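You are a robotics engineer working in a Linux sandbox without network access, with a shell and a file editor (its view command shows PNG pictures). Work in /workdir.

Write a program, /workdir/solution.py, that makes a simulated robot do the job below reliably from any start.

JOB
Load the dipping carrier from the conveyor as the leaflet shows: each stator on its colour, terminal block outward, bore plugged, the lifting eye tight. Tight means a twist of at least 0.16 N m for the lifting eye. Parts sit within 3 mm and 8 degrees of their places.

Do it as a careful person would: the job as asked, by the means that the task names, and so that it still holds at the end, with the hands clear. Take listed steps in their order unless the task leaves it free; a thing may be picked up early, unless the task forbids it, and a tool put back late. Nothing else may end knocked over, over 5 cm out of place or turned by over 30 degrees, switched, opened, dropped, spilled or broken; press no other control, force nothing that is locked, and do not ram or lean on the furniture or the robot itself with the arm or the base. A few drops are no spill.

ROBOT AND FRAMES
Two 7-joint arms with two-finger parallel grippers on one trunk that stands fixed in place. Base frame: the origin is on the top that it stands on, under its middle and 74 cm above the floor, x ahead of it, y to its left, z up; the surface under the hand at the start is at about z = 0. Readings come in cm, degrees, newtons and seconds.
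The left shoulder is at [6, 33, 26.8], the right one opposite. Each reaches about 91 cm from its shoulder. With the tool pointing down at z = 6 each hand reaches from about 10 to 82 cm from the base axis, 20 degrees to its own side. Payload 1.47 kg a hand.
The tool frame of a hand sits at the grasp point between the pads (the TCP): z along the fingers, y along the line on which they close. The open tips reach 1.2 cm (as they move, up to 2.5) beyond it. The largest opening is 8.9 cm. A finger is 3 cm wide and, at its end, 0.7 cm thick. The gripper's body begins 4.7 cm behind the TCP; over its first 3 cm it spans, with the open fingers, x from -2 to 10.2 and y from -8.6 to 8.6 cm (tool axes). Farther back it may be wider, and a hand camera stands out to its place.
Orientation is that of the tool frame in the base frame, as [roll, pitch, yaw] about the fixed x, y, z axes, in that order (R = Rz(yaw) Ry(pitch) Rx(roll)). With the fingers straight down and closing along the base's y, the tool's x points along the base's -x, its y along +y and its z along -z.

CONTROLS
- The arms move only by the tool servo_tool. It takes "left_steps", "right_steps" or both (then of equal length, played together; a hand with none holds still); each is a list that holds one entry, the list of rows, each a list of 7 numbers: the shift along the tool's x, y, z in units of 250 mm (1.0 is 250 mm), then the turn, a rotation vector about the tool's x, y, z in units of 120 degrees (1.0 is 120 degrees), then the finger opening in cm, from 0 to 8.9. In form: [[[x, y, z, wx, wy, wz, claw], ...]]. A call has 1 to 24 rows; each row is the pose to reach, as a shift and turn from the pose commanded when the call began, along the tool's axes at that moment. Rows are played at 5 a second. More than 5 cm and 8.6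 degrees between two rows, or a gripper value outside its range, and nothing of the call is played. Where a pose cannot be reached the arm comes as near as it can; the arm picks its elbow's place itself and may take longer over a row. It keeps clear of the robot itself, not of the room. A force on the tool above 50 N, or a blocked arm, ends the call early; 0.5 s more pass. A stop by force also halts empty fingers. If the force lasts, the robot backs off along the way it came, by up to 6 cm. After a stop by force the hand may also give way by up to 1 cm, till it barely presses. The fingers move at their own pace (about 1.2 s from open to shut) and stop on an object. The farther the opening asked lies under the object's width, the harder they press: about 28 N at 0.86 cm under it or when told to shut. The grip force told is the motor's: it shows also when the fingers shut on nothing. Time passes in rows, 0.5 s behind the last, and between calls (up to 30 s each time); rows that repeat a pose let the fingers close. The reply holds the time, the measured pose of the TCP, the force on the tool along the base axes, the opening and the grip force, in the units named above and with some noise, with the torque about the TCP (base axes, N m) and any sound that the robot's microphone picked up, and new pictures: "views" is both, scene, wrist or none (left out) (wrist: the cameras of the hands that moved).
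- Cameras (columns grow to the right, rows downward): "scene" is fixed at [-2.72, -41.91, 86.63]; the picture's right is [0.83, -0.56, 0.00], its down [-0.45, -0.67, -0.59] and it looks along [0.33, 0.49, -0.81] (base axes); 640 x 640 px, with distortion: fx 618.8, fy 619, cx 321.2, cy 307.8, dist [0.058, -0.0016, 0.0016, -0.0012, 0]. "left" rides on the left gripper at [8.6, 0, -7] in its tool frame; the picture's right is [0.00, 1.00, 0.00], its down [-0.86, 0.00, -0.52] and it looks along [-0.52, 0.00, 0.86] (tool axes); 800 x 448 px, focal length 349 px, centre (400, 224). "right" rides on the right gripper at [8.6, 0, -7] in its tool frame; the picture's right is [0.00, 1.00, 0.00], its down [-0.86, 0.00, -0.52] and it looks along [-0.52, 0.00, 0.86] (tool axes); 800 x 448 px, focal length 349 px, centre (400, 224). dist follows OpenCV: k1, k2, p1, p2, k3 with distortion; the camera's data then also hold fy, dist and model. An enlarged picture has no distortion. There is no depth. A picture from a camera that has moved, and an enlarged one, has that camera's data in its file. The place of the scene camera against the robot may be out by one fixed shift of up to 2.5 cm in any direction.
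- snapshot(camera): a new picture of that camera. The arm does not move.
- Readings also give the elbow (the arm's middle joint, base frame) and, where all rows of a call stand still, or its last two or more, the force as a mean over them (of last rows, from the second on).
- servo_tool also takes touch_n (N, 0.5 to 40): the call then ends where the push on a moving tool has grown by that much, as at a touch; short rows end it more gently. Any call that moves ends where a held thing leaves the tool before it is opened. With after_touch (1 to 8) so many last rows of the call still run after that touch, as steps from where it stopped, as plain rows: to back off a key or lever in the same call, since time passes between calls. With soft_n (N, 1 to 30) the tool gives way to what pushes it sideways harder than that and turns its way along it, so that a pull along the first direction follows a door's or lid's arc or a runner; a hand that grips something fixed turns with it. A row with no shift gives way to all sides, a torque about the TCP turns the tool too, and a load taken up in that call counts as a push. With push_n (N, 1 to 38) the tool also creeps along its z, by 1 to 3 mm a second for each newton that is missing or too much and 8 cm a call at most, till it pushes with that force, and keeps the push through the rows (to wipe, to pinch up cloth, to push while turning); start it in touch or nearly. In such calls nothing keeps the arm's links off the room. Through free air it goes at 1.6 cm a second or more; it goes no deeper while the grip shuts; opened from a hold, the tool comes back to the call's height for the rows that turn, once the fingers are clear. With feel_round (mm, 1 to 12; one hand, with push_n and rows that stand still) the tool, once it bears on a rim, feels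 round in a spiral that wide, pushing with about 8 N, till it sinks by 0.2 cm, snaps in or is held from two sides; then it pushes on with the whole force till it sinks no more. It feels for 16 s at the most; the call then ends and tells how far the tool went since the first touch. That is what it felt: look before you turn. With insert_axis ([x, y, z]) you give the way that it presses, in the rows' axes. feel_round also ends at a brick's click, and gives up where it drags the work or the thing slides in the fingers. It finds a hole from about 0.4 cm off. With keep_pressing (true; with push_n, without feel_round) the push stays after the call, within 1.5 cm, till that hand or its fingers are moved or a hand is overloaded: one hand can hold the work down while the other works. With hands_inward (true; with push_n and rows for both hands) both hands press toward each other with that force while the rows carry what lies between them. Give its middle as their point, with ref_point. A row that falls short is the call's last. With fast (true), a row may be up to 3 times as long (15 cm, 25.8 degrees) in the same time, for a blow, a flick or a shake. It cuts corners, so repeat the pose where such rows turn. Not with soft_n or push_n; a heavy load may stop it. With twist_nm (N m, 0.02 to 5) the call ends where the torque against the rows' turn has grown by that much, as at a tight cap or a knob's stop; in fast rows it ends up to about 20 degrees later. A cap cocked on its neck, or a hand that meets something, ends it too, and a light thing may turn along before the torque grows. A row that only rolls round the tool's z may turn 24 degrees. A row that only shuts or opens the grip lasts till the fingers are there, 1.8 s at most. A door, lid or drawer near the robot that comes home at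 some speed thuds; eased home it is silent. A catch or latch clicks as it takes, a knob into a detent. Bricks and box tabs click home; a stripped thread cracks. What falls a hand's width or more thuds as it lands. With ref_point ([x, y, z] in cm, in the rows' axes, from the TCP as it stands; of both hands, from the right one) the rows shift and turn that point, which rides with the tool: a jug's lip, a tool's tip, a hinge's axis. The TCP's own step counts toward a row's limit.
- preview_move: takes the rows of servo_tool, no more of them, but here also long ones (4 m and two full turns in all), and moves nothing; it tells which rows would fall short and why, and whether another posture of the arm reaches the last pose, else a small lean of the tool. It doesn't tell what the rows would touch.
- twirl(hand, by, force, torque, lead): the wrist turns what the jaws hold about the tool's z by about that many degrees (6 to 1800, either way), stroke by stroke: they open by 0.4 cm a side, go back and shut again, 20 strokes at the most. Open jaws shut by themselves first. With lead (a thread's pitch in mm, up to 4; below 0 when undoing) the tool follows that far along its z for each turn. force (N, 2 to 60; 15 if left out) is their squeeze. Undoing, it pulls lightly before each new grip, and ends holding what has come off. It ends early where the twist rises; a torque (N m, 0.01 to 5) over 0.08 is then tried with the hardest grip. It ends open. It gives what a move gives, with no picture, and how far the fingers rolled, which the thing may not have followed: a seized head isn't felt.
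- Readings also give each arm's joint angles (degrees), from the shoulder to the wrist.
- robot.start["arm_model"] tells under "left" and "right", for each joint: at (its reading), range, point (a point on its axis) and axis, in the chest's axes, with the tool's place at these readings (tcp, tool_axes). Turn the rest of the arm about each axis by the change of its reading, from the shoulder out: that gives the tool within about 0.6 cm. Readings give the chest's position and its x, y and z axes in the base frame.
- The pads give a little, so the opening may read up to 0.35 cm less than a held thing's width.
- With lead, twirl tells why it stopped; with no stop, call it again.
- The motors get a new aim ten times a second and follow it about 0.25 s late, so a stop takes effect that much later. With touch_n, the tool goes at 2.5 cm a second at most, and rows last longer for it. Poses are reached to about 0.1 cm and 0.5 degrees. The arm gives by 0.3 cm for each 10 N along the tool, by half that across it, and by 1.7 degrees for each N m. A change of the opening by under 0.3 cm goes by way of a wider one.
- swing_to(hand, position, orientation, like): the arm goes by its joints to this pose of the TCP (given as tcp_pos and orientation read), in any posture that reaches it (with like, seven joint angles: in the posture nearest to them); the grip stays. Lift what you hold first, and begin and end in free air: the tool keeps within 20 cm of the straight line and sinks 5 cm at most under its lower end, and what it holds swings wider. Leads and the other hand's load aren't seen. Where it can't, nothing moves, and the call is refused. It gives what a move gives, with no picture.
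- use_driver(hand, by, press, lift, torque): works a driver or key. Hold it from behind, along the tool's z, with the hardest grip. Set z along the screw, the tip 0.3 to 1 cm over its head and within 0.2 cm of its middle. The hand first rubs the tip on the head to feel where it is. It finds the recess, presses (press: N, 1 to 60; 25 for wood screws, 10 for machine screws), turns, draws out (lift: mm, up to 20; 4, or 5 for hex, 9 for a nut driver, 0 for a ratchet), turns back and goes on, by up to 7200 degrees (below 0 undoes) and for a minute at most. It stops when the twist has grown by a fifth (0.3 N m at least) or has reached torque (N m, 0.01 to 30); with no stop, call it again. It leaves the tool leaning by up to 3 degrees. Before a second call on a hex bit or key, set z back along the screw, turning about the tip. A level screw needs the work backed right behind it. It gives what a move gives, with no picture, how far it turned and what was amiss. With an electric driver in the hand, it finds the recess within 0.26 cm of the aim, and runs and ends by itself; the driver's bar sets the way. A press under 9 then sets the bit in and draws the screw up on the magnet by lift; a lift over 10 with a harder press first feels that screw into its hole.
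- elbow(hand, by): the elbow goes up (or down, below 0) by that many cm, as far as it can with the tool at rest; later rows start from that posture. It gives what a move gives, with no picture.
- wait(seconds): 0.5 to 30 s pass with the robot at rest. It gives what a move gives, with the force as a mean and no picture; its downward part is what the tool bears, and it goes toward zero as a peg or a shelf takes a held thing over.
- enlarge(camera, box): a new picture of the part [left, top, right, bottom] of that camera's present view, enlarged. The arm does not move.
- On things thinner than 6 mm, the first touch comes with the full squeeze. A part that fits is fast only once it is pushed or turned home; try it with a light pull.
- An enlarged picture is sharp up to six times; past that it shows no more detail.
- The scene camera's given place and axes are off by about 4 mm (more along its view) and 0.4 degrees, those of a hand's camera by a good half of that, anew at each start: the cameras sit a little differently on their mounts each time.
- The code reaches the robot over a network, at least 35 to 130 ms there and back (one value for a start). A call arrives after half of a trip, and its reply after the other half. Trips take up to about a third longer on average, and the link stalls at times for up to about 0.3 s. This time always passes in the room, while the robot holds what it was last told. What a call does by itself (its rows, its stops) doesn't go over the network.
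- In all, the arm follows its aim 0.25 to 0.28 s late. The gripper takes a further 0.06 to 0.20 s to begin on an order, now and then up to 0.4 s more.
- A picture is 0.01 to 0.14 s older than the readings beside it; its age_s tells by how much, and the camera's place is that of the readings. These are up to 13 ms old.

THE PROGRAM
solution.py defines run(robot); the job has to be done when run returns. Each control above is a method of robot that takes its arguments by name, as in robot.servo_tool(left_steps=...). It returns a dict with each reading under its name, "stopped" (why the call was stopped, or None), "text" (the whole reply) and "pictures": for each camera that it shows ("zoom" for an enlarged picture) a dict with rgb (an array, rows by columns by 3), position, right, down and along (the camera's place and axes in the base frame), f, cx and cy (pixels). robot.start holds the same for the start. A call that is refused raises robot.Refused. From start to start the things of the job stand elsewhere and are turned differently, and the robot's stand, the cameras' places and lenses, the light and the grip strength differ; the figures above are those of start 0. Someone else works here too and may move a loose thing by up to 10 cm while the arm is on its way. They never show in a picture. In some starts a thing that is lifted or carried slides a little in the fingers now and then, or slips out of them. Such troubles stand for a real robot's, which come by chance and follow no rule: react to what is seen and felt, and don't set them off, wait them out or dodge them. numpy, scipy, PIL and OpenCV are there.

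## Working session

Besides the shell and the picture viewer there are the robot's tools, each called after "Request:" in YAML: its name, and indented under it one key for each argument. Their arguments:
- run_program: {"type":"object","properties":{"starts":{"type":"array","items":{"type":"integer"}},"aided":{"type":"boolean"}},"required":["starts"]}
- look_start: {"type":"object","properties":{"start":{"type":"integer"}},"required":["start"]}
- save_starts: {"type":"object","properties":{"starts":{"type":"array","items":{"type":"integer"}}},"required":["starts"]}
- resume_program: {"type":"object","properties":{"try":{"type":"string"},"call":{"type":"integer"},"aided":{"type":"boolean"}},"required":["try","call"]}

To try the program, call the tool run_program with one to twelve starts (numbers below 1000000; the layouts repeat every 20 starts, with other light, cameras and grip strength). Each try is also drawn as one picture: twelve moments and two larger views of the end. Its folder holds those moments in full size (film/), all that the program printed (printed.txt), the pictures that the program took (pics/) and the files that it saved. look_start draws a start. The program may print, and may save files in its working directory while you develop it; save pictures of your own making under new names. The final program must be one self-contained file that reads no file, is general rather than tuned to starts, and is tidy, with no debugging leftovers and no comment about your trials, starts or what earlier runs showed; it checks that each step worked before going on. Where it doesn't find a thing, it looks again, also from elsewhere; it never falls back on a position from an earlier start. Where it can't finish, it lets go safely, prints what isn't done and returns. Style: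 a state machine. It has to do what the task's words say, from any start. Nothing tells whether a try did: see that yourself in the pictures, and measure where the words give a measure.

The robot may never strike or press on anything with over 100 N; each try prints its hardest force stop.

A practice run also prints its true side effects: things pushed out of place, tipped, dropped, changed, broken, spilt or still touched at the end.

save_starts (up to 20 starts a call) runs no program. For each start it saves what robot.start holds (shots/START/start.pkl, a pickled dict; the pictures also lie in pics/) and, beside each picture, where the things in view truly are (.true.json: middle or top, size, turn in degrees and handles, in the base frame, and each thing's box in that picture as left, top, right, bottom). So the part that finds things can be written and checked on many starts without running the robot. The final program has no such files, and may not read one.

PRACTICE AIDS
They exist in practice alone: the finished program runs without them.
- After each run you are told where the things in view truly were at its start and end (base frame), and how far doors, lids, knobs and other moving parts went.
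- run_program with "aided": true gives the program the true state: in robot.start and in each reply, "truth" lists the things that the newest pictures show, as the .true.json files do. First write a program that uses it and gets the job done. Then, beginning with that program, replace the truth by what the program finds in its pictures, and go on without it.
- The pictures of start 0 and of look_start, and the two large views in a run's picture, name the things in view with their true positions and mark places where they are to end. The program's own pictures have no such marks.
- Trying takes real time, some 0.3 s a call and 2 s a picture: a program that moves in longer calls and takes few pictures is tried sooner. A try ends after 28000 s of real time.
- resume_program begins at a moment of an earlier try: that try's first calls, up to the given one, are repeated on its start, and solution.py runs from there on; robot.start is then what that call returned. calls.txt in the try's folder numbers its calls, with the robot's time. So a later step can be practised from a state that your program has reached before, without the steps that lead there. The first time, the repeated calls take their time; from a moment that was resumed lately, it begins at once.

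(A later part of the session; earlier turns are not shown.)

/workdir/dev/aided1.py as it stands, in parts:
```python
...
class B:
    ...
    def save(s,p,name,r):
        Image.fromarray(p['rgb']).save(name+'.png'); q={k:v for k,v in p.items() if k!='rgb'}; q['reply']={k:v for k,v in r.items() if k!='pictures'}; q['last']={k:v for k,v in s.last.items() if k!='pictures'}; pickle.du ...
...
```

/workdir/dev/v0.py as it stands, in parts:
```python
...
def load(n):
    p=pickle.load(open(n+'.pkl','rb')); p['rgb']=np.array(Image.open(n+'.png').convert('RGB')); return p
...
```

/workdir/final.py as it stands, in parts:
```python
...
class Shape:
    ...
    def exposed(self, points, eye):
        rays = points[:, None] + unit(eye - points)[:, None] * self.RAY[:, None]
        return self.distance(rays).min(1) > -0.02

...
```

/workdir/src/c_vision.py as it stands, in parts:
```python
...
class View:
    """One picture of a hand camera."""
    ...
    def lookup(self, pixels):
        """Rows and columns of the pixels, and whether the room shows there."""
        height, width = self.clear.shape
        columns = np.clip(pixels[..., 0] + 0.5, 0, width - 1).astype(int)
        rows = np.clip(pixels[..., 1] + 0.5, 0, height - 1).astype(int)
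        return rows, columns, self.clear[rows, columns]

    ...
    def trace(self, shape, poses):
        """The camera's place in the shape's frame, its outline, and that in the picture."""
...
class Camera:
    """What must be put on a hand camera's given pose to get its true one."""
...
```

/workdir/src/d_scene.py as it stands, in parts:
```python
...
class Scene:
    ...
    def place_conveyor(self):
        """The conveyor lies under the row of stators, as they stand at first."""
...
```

```bash
cd /workdir && sed -n '135,260p' runs/010_start8/printed.txt | cut -c1-190 | grep -v "stop: .*asked" | head -90; echo; grep -c "left the fingers" runs/010_*/printed.txt; grep -c "] PICK" runs/010_*/printed.txt;  grep -h "hold v" runs/010_start3/printed.txt | cut -c1-190
```

```text
    hold v44 plug w1.55 seen shift [-0.03  0.01 -0.1 ] turn [ 0.49 -1.45  0.  ] e0.60 s0.53 used [0. 0. 0.] TRUE shift [ 0.04  0.   -0.03] yaw -41 tilt 0 (exp 0)
    ok green stator (37.88,4.85,0.70) yaw 44.0 tilt 0.0 c0.60 e0.50 s0.8 | err [-0.02 -0.06 -0.02] yaw 45.0 tilt 0
[175 t291 cpu36] VERIFY plug green
    view 45 right [37.98  4.79 14.55] yaw 44 lean 0 J [-63 -31 106 117  35  60 -19]
    ok plug (37.93,4.91,0.70) yaw 44.0 tilt 0.0 c0.75 e0.72 s0.6 | err [ 0.03  0.01 -0.02] yaw -147.0 tilt 0
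[176 t291 cpu36] APPROACH plug red
    view 46 right [ 34.74 -19.07  13.8 ] yaw 29 lean 0 J [-30 -37  55 153  36  57 -32]
    ok plug (34.84,-19.05,0.00) yaw 164.1 tilt 0.0 c0.88 e0.80 s1.0 | err [ 0.04  0.05 -0.02] yaw -20.0 tilt 0
[179 t295 cpu37] PICK plug red
    grasp right purpose 0 cost 0.00 width 1.6 open 3.5 pitch -0 lean 0 wrist 3
    view 47 right [ 34.81 -19.02   7.87] yaw 29 lean 0 J [-35 -26  66 156  37  42 -30]
    hold v47 plug w1.59 seen shift [-0.13  0.03 -0.14] turn [ 0.06 -0.14  0.  ] e0.61 s0.50 used [0. 0. 0.] TRUE shift [-0.01 -0.03 -0.02] yaw 176 tilt 1 (exp 0)
[184 t302 cpu37] CARRY plug red
[186 t307 cpu37] INSERT plug red
    view 48 right [28.18  4.57 19.  ] yaw 135 lean 0 J [-14 -12  70 127  13  57 -86]
    hold v48 plug w1.59 seen shift [-0.09  0.06 -0.06] turn [-0.59 -1.29 -0.  ] e0.50 s0.54 used [0. 0. 0.] TRUE shift [-0.01  0.03 -0.09] yaw 176 tilt 1 (exp 0)
    ok red stator (28.16,4.79,0.70) yaw 134.0 tilt 0.0 c0.64 e0.51 s0.9 | err [-0.04  0.08 -0.02] yaw 135.0 tilt 0
    view 49 right [28.1   4.74 15.15] yaw 134 lean 0 J [-19  -2  78 131   3  50 -76]
    hold v49 plug w1.59 seen shift [ 0.08  0.05 -0.35] turn [-0.5  -2.28 -0.01] e0.50 s0.52 used [0. 0. 0.] TRUE shift [ 0.04  0.02 -0.05] yaw 176 tilt 1 (exp 0)
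    ok red stator (28.19,4.76,0.70) yaw 134.9 tilt 0.0 c0.63 e0.52 s0.8 | err [-0.    0.06 -0.02] yaw 135.0 tilt 0
[193 t319 cpu38] VERIFY plug red
    view 50 right [28.19  4.67 14.58] yaw 135 lean 0 J [-20   0  80 131  -1  49 -75]
    NO plug (29.87,3.08,0.70) yaw 134.9 tilt 0.0 c0.71 e0.16 s0.7 | err [ 1.68 -1.72 -0.02] yaw 86.0 tilt 0
    view 51 right [25.96  4.91 18.26] yaw 175 lean 8 J [  -1  -16   64  133    9   51 -118]
    view 52 right [29.4   6.66 18.16] yaw 60 lean 8 J [-49 -30  99 114  29  73 -23]
    view 53 right [29.34  2.97 18.3 ] yaw -55 lean 8 J [-38 -50  76 128  57  79  68]
    ok plug (28.43,5.23,6.94) yaw 159.0 tilt 150.2 c0.60 e0.49 s2.3 | err [-0.53 -1.18 -0.46] yaw 86.0 tilt 0
[203 t332 cpu39] APPROACH plug blue
    LOSE plug (28.43,5.23,6.94) yaw 159.0 tilt 150.2 | err [-0.53 -1.18 -0.46] yaw 86.0 tilt 0
approach: no hand can get at the plug
[205 t339 cpu41] RECOVER plug blue
[208 t342 cpu41] SEARCH plug blue
    view 54 left [20.04  2.05 26.51] yaw -169 lean 8 J [ 82 -28 -10 137 -13  70 -91]
    view 55 left [32.35 -2.6  26.42] yaw -54 lean 8 J [ 62   0  -8 109   0  79   0]
    view 56 left [31.43 10.54 26.52] yaw 61 lean 8 J [ 47 -28  -9 138   4  69  99]
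    view 57 left [30.09 50.05 32.81] yaw 10 lean 22 J [ 32 -81 -36 144 -46  90  20]
    view 58 left [37.98 27.94 33.  ] yaw 0 lean 22 J [ 52 -56 -26 144 -35  72  40]
    view 59 left [21.97 15.07 33.08] yaw -25 lean 15 J [ 68 -61  -7 147 -16  82  40]
    view 60 left [29.94  6.09 32.88] yaw -50 lean 25 J [ 77 -48 -22 145 -24  57  18]
    view 61 left [47.94 30.03 33.05] yaw -0 lean 25 J [ 51 -39 -36 135 -35  57  31]
    view 62 left [46.03 54.1  33.  ] yaw 20 lean 25 J [ 38 -44 -52 129 -43  60  24]
    view 63 left [13.75 59.95 33.1 ] yaw 80 lean 15 J [ -9 -70 -31 141 -41  94  50]
    view 64 left [13.95  8.12 32.95] yaw -80 lean 10 J [ 73 -53  -1 144   0  79  -8]
    view 65 right [19.78  4.39 26.47] yaw 174 lean 8 J [  38  -20   32  128    3   66 -107]
    view 66 right [31.75 10.31 26.61] yaw 59 lean 8 J [30 14 33 94 -7 82  6]
    view 67 right [32.17 -2.93 26.44] yaw -55 lean 8 J [ 18 -18  24 128  16  68  90]
    view 68 right [ 29.88 -49.95  32.77] yaw -10 lean 22 J [  4 -65 -29 147 -26  73  -1]
    view 69 right [ 38.07 -27.91  32.98] yaw -0 lean 22 J [ 20 -49  -6 146 -11  62  19]
    view 70 right [ 22.09 -15.03  33.04] yaw 25 lean 15 J [ 38 -62   9 148   3  79  19]
    view 71 right [30.04 -6.03 33.23] yaw 50 lean 25 J [ 46 -43   1 145   3  54  -4]
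    ok plug (9.17,34.22,-0.00) yaw -154.9 tilt 0.0 c0.80 e0.55 s0.3 | err [-19.03  29.42  -0.73] yaw 86.0 tilt 0
    view 72 left [11.81 35.33 31.04] yaw 21 lean 6 J [ 12 -93  -3 152  -7 117  30]
    NO plug (11.78,34.60,6.60) yaw -38.4 tilt 149.6 c0.92 e0.36 s0.8 | err [-16.93  28.07  -0.78] yaw 86.0 tilt 0
    LOSE plug (9.17,34.22,-0.00) yaw -154.9 tilt 0.0 | err [-19.03  29.42  -0.73] yaw 86.0 tilt 0
    view 73 right [ 47.94 -29.83  32.99] yaw -0 lean 25 J [ 23 -31 -15 137 -15  50  16]
    view 74 right [ 45.81 -54.14  32.95] yaw -20 lean 25 J [ 11 -30 -34 132 -20  49   7]
    view 75 right [ 13.98 -60.01  32.86] yaw -80 lean 15 J [-30 -60 -24 144 -30  82  37]
    view 76 right [14.   -8.13 33.07] yaw 80 lean 10 J [ 52 -54  11 143  12  81 -22]
    ok plug (53.69,-2.29,2.85) yaw -152.3 tilt 62.7 c0.95 e0.43 s2.6 | err [18.97 -7.15  0.18] yaw -147.0 tilt 0
    view 77 right [55.18 -0.92 18.38] yaw 146 lean 8 J [  39   23   -4   96   -7   59 -108]
    view 78 right [59.59 -0.63 24.12] yaw 31 lean 2 J [ 45  36 -22  67  13  82  -7]
    view 79 right [57.21 -4.41 18.34] yaw -84 lean 8 J [ 59  28 -40  95  28  64  94]
    NO plug (56.57,-2.93,0.88) yaw 133.8 tilt 22.6 c0.95 e0.21 s1.8 | err [20.03 -7.58 -0.12] yaw -147.0 tilt 0
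    LOSE plug (53.69,-2.29,2.85) yaw -152.3 tilt 62.7 | err [18.97 -7.15  0.18] yaw -147.0 tilt 0
The plug is nowhere in sight.
[297 t541 cpu118] SEARCH plug blue
    view 80 right [ 57.76 -10.26  26.52] yaw -84 lean 8 J [ 56  20 -43  91  22  74  93]
      preview: right hand would fall short: row 6, 7 (row 6: the arm is stretched; short by 2.9 cm and 23.0 degrees; no clear posture reaches the last pose from here; it does with the tool t
      preview: right hand would fall short: row 6, 7 (row 6: the arm is stretched; short by 2.9 cm and 23.0 degrees; no clear posture reaches the last pose from here; it does with the tool t
      preview: right hand would fall short: row 6, 7 (row 6: the arm is stretched; short by 3.1 cm and 23.0 degrees; no clear posture reaches the last pose from here; it does with the tool t
      preview: right hand would fall short: row 6, 7 (row 6: the arm is stretched; short by 3.1 cm and 23.0 degrees; no clear posture reaches the last pose from here; it does with the tool t
      preview: right hand would fall short: row 6, 7 (row 6: the arm is stretched; short by 3.1 cm and 18.0 degrees; no clear posture reaches the last pose from here; it does with the tool t
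      preview: right hand would fall short: row 6, 7 (row 6: the arm is stretched; short by 3.1 cm and 18.0 degrees; no clear posture reaches the last pose from here; it does with the tool t
    view 81 right [50.39  2.16 26.53] yaw 146 lean 8 J [  51   16  -11   91   -5   71 -104]
    view 82 right [ 29.95 -50.15  33.03] yaw -10 lean 22 J [ -7 -60 -23 148 -16  69 -10]
    view 83 right [ 38.01 -28.02  32.81] yaw 0 lean 22 J [  8 -49   3 147  -2  60  10]
    view 84 right [ 21.84 -15.03  33.04] yaw 25 lean 15 J [ 27 -64  15 148  11  81  10]
    view 85 right [30.02 -6.09 32.91] yaw 50 lean 25 J [ 33 -44  11 145  13  54 -12]
    ok plug (28.17,4.76,0.70) yaw -166.6 tilt 0.0 c0.81 e0.74 s2.7 | err [-0.03 -0.03 -0.03] yaw 86.0 tilt 0
    view 86 right [26.13  5.13 18.33] yaw 175 lean 8 J [  56   -6    9  132   -8   51 -104]
    view 87 right [29.25  6.64 18.18] yaw 60 lean 8 J [ 51   7   9 115  -1  66   1]
    view 88 right [29.37  3.03 18.28] yaw -55 lean 8 J [ 46  -6   7 132  11  52 102]
    NO plug (30.70,4.21,1.33) yaw -155.4 tilt 29.1 c0.69 e0.41 s2.4 | err [ 0.81 -0.23  0.16] yaw 86.0 tilt 0
    LOSE plug (28.17,4.76,0.70) yaw -166.6 tilt 0.0 | err [-0.03 -0.03 -0.03] yaw 86.0 tilt 0
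    view 89 right [ 48.   -29.89  32.83] yaw 0 lean 25 J [ 37 -34 -26 136 -25  52  23]
    view 90 right [ 45.84 -54.05  33.06] yaw -20 lean 25 J [ 25 -35 -44 131 -31  53  15]
    view 91 right [ 13.96 -59.84  33.1 ] yaw -80 lean 15 J [-19 -65 -28 143 -36  88  44]
    view 92 right [13.9  -7.93 33.  ] yaw 80 lean 10 J [ 63 -52   5 143   7  79 -14]
    ok plug (28.17,4.77,0.70) yaw 87.1 tilt 0.0 c0.81 e0.74 s2.7 | err [-0.03 -0.04 -0.03] yaw 86.0 tilt 0
    view 93 right [26.16  5.03 18.39] yaw 174 lean 8 J [  75   -6  -10  132  -11   52 -102]

runs/010_start3/printed.txt:0
runs/010_start8/printed.txt:2
runs/010_start3/printed.txt:5
runs/010_start8/printed.txt:14
    hold v14 blue stator w5.41 seen shift [-0.06  0.05  0.06] turn [-0.04  0.52  0.16] e0.58 s0.75 used [0. 0. 0.] TRUE shift [-0.04  0.05 -0.02] yaw -0 tilt 0 (exp 0)
    hold v15 blue stator w5.41 seen shift [-0.02 -0.    0.05] turn [-0.17  0.88  0.19] e0.60 s0.74 used [0. 0. 0.] TRUE shift [-0.02 -0.05 -0.  ] yaw -0 tilt 0 (exp 0)
    hold v16 blue stator w5.41 seen shift [ 0.03  0.05 -0.03] turn [-0.05 -0.21  0.12] e0.66 s0.73 used [0. 0. 0.] TRUE shift [-0.    0.05  0.07] yaw 0 tilt 0 (exp 0)
    hold v19 red stator w5.41 seen shift [ 0.    0.03 -0.01] turn [0.12 1.21 0.03] e0.58 s0.74 used [0. 0. 0.] TRUE shift [ 0.03 -0.02 -0.02] yaw -0 tilt 0 (exp 0)
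    hold v20 red stator w5.41 seen shift [0.04 0.04 0.03] turn [-0.07  0.86 -0.07] e0.53 s0.74 used [0. 0. 0.] TRUE shift [ 0.04 -0.04  0.07] yaw -0 tilt 0 (exp 0)
    hold v21 red stator w5.41 seen shift [0.   0.06 0.02] turn [-0.04  0.77 -0.31] e0.62 s0.74 used [0. 0. 0.] TRUE shift [-0.01  0.02  0.01] yaw 0 tilt 0 (exp 0)
    hold v24 green stator w5.39 seen shift [ 0.05  0.04 -0.12] turn [ 0.17  1.29 -0.51] e0.58 s0.73 used [0. 0. 0.] TRUE shift [ 0.08  0.03 -0.02] yaw 0 tilt 0 (exp 0)
    hold v25 green stator w5.39 seen shift [ 0.54  0.04 -0.46] turn [-0.12  1.42 -2.  ] e0.31 s0.70 used [0. 0. 0.] TRUE shift [ 0.03 -0.04  0.5 ] yaw 2 tilt 1 (exp 0)
    hold v26 green stator w5.39 seen shift [ 0.62  0.02 -0.46] turn [-0.28 -0.34 -1.07] e0.34 s0.68 used [0. 0. 0.] TRUE shift [ 0.11 -0.03  0.5 ] yaw 2 tilt 1 (exp 0)
    hold v29 yellow stator w5.4 seen shift [ 0.03  0.04 -0.09] turn [-0.03  0.28  0.05] e0.61 s0.74 used [0. 0. 0.] TRUE shift [ 0.07 -0.05 -0.02] yaw -0 tilt 0 (exp 0)
    hold v30 yellow stator w5.4 seen shift [ 0.12  0.11 -0.07] turn [0.13 0.06 0.43] e0.64 s0.74 used [0. 0. 0.] TRUE shift [0.05 0.06 0.02] yaw -0 tilt 0 (exp 0)
    hold v31 yellow stator w5.4 seen shift [ 0.08  0.08 -0.08] turn [-0.01  0.28  0.29] e0.66 s0.74 used [0. 0. 0.] TRUE shift [0.01 0.01 0.02] yaw -0 tilt 0 (exp 0)
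    hold v34 plug w1.59 seen shift [-0.05  0.08 -0.25] turn [-0.55 -0.76 -0.  ] e0.67 s0.54 used [0. 0. 0.] TRUE shift [-0.11  0.09 -0.03] yaw 3 tilt 1 (exp 0)
    hold v35 plug w1.59 seen shift [-0.15  0.02 -0.01] turn [-0.99 -1.31 -0.  ] e0.65 s0.57 used [0. 0. 0.] TRUE shift [-0.04  0.07 -0.07] yaw 3 tilt 1 (exp 0)
    hold v36 plug w1.59 seen shift [-0.13  0.03 -0.05] turn [-0.94 -1.66  0.  ] e0.57 s0.57 used [0. 0. 0.] TRUE shift [-0.02  0.03 -0.07] yaw 3 tilt 1 (exp 0)
```

```bash
cd /workdir && grep -n "APPROACH plug" runs/010_start3/printed.txt | head -1; awk '/APPROACH plug/{f=1} f' runs/010_start3/printed.txt | cut -c1-170 | head -48
```

```text
101:[126 t201 cpu21] APPROACH plug red
[126 t201 cpu21] APPROACH plug red
    view 33 right [ 37.1  -22.01  13.81] yaw 21 lean 0 J [-21 -26  40 152  22  50 -19]
    ok plug (37.22,-22.20,0.00) yaw 36.3 tilt 0.0 c0.90 e0.76 s1.0 | err [ 0.02 -0.   -0.02] yaw 39.0 tilt 0
[132 t213 cpu22] PICK plug red
    grasp right purpose 0 cost 0.00 width 1.6 open 3.5 pitch -0 lean 0 wrist 2
    view 34 right [ 37.12 -22.11   8.09] yaw 21 lean 0 J [-24 -15  45 156  19  36 -16]
    hold v34 plug w1.59 seen shift [-0.05  0.08 -0.25] turn [-0.55 -0.76 -0.  ] e0.67 s0.54 used [0. 0. 0.] TRUE shift [-0.11  0.09 -0.03] yaw 3 tilt 1 (exp 0)
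[137 t221 cpu22] CARRY plug red
[140 t227 cpu22] INSERT plug red
    view 35 right [23.17 -0.36 19.24] yaw 135 lean 0 J [ 18 -23  42 140  18  59 -88]
    hold v35 plug w1.59 seen shift [-0.15  0.02 -0.01] turn [-0.99 -1.31 -0.  ] e0.65 s0.57 used [0. 0. 0.] TRUE shift [-0.04  0.07 -0.07] yaw 3 tilt 1 (exp 0)
    ok red stator (23.17,-0.27,0.70) yaw 133.6 tilt 0.0 c0.63 e0.48 s0.9 | err [-0.03 -0.08 -0.02] yaw 135.0 tilt 0
    view 36 right [23.09 -0.36 15.34] yaw 134 lean 0 J [ 15 -20  46 144  18  51 -86]
    hold v36 plug w1.59 seen shift [-0.13  0.03 -0.05] turn [-0.94 -1.66  0.  ] e0.57 s0.57 used [0. 0. 0.] TRUE shift [-0.02  0.03 -0.07] yaw 3 tilt 1 (exp 0)
    ok red stator (23.19,-0.25,0.70) yaw 134.5 tilt 0.0 c0.66 e0.55 s0.8 | err [-0.01 -0.05 -0.02] yaw 135.0 tilt 0
      stop: stopped in row 21 (right hand): the force on the tool changed by as much as was asked; the commanded pose now  [23.24, -0.28, 8.76] [-0.5, 0.6, 0.3]
[147 t238 cpu23] VERIFY plug red
    view 37 right [23.15 -0.1  14.9 ] yaw 134 lean 0 J [ 16 -18  46 144  17  50 -85]
    NO plug (25.29,-1.82,0.70) yaw 134.5 tilt 0.0 c0.75 e0.09 s0.7 | err [ 1.99 -1.53 -0.02] yaw 152.0 tilt 0
    view 38 right [21.01 -0.15 18.19] yaw 177 lean 8 J [  27  -26   41  145   12   52 -119]
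    view 39 right [24.26  1.62 18.25] yaw 62 lean 8 J [ -7 -15  66 129  14  66 -12]
    view 40 right [24.49 -1.99 18.15] yaw -53 lean 8 J [-14 -43  60 142  48  71  71]
    ok plug (23.46,0.20,6.84) yaw -44.0 tilt 150.9 c0.65 e0.51 s2.4 | err [-0.55 -1.08 -0.58] yaw 152.0 tilt 0
[157 t251 cpu24] APPROACH plug blue
    LOSE plug (23.46,0.20,6.84) yaw -44.0 tilt 150.9 | err [-0.55 -1.08 -0.58] yaw 152.0 tilt 0
approach: no hand can get at the plug
[159 t258 cpu27] RECOVER plug blue
[162 t262 cpu27] SEARCH plug blue
    view 41 left [15.04 -1.49 26.5 ] yaw -179 lean 8 J [ 84 -24  -3 135 -10  69 -94]
    view 42 left [26.26 -8.43 26.6 ] yaw -64 lean 8 J [ 66   4  -2 105   0  79   0]
    view 43 left [27.76  4.74 26.52] yaw 51 lean 8 J [ 54 -24  -5 135   6  68  98]
    ok plug (23.28,-0.32,0.70) yaw 48.2 tilt 0.0 c0.75 e0.83 s1.9 | err [-0.02 -0.02 -0.03] yaw 152.0 tilt 0
    view 44 left [24.69  1.45 18.38] yaw 53 lean 8 J [ 57 -18  -2 144   9  52 103]
    view 45 left [24.33 -2.3  18.17] yaw -62 lean 8 J [ 66  -5  -4 129   0  64   0]
    view 46 left [21.22 -0.44 18.15] yaw -178 lean 8 J [ 80 -19 -10 144 -14  52 -99]
    ok plug (21.95,-2.06,1.09) yaw 76.2 tilt 19.6 c0.57 e0.47 s2.3 | err [-0.62 -0.82  0.16] yaw 152.0 tilt 0
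[181 t292 cpu29] APPROACH plug blue
    view 47 left [24.81  0.63 14.54] yaw -98 lean 20 J [ 72 -15 -21 149  21  42 -61]
    NO plug (22.08,-1.86,1.04) yaw 75.9 tilt 16.3 c0.48 e0.42 s0.7 | err [-0.61 -0.77  0.17] yaw 152.0 tilt 0
    LOSE plug (21.95,-2.06,1.09) yaw 76.2 tilt 19.6 | err [-0.62 -0.82  0.16] yaw 152.0 tilt 0
[184 t300 cpu32] SEARCH plug blue
    view 48 left [14.85 -1.28 26.62] yaw -179 lean 8 J [ 86 -25  -4 135 -11  69 -93]
    view 49 left [26.22 -8.19 26.45] yaw -64 lean 8 J [ 67   3  -4 106   0  79   0]
    view 50 left [27.6   5.   26.47] yaw 51 lean 8 J [ 56 -25  -8 136   5  68  98]
    ok plug (23.27,-0.31,0.70) yaw -130.6 tilt 0.0 c0.78 e0.79 s1.9 | err [-0.03 -0.   -0.03] yaw 152.0 tilt 0
    view 51 left [24.67  1.52 18.34] yaw 52 lean 8 J [ 58 -19  -2 144   9  52 103]
    view 52 left [24.37 -2.27 18.28] yaw -62 lean 8 J [ 67  -4  -4 128   0  64   0]
    view 53 left [21.09 -0.42 18.18] yaw -178 lean 8 J [ 83 -19 -13 144 -15  53 -98]
```

```bash
cd /workdir && cat >> dev/off.py <<'EOF'
def loadn(D,n):
    f=f'/workdir/runs/{D}/v{n:03d}'; p=pickle.load(open(f+'.pkl','rb')); c=Camera(); c.bias,c.mount=p['bias'],p['mount']
    if n<=12:
        for k in sorted(glob.glob(f'/workdir/runs/{D}/v*.pkl'))[12:]:
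            q=pickle.load(open(k,'rb'))
            if q['side']==p['side']: c.bias,c.mount=q['bias'],q['mount']; break
    g=p['given']; pic=dict(rgb=np.array(Image.open(f+'.png').convert('RGB')),f=p['focal'],cx=p['centre'][0]+.5,cy=p['centre'][1]+.5,position=g[:3,3],right=g[:3,0],down=g[:3,1],along=g[:3,2])
    v=View(pic,c,p['width']); v.p=p; v.n=n; v.tool=p['tool']; v.truth=p['truth']; return v
def scene_at(v):
    sc=Scene()
    for t,T in zip(sc.loose,v.p['poses']): t.pose=T
    return sc
def drawall(v,things,scale=2):
    im=cv2.resize(v.rgb,None,fx=scale,fy=scale,interpolation=cv2.INTER_CUBIC)
    for t in things:
        if t.pose is None: continue
        eye,c,px,al=v.trace(t.shape,t.pose); ok=t.shape.exposed(c,eye)&v.lookup(px)[2]
        for q in px[ok]: cv2.circle(im,tuple(((q+.5)*scale-.5).round().astype(int).tolist()),2,(255,0,255),-1)
    return im
EOF
cd dev; python3 - <<'EOF'
from off import *
D='010_start8'
sc=scene_at(loadn(D,13)); sc.place_conveyor()
ims=[drawall(loadn(D,n),sc.fixed+[sc.leaflet],1.25) for n in (57,58,63,64,62,27)]
Image.fromarray(np.vstack([np.hstack(ims[i:i+2]) for i in (0,2,4)])).save('../pics/m1.png')
EOF
```

```text
(no output)
```

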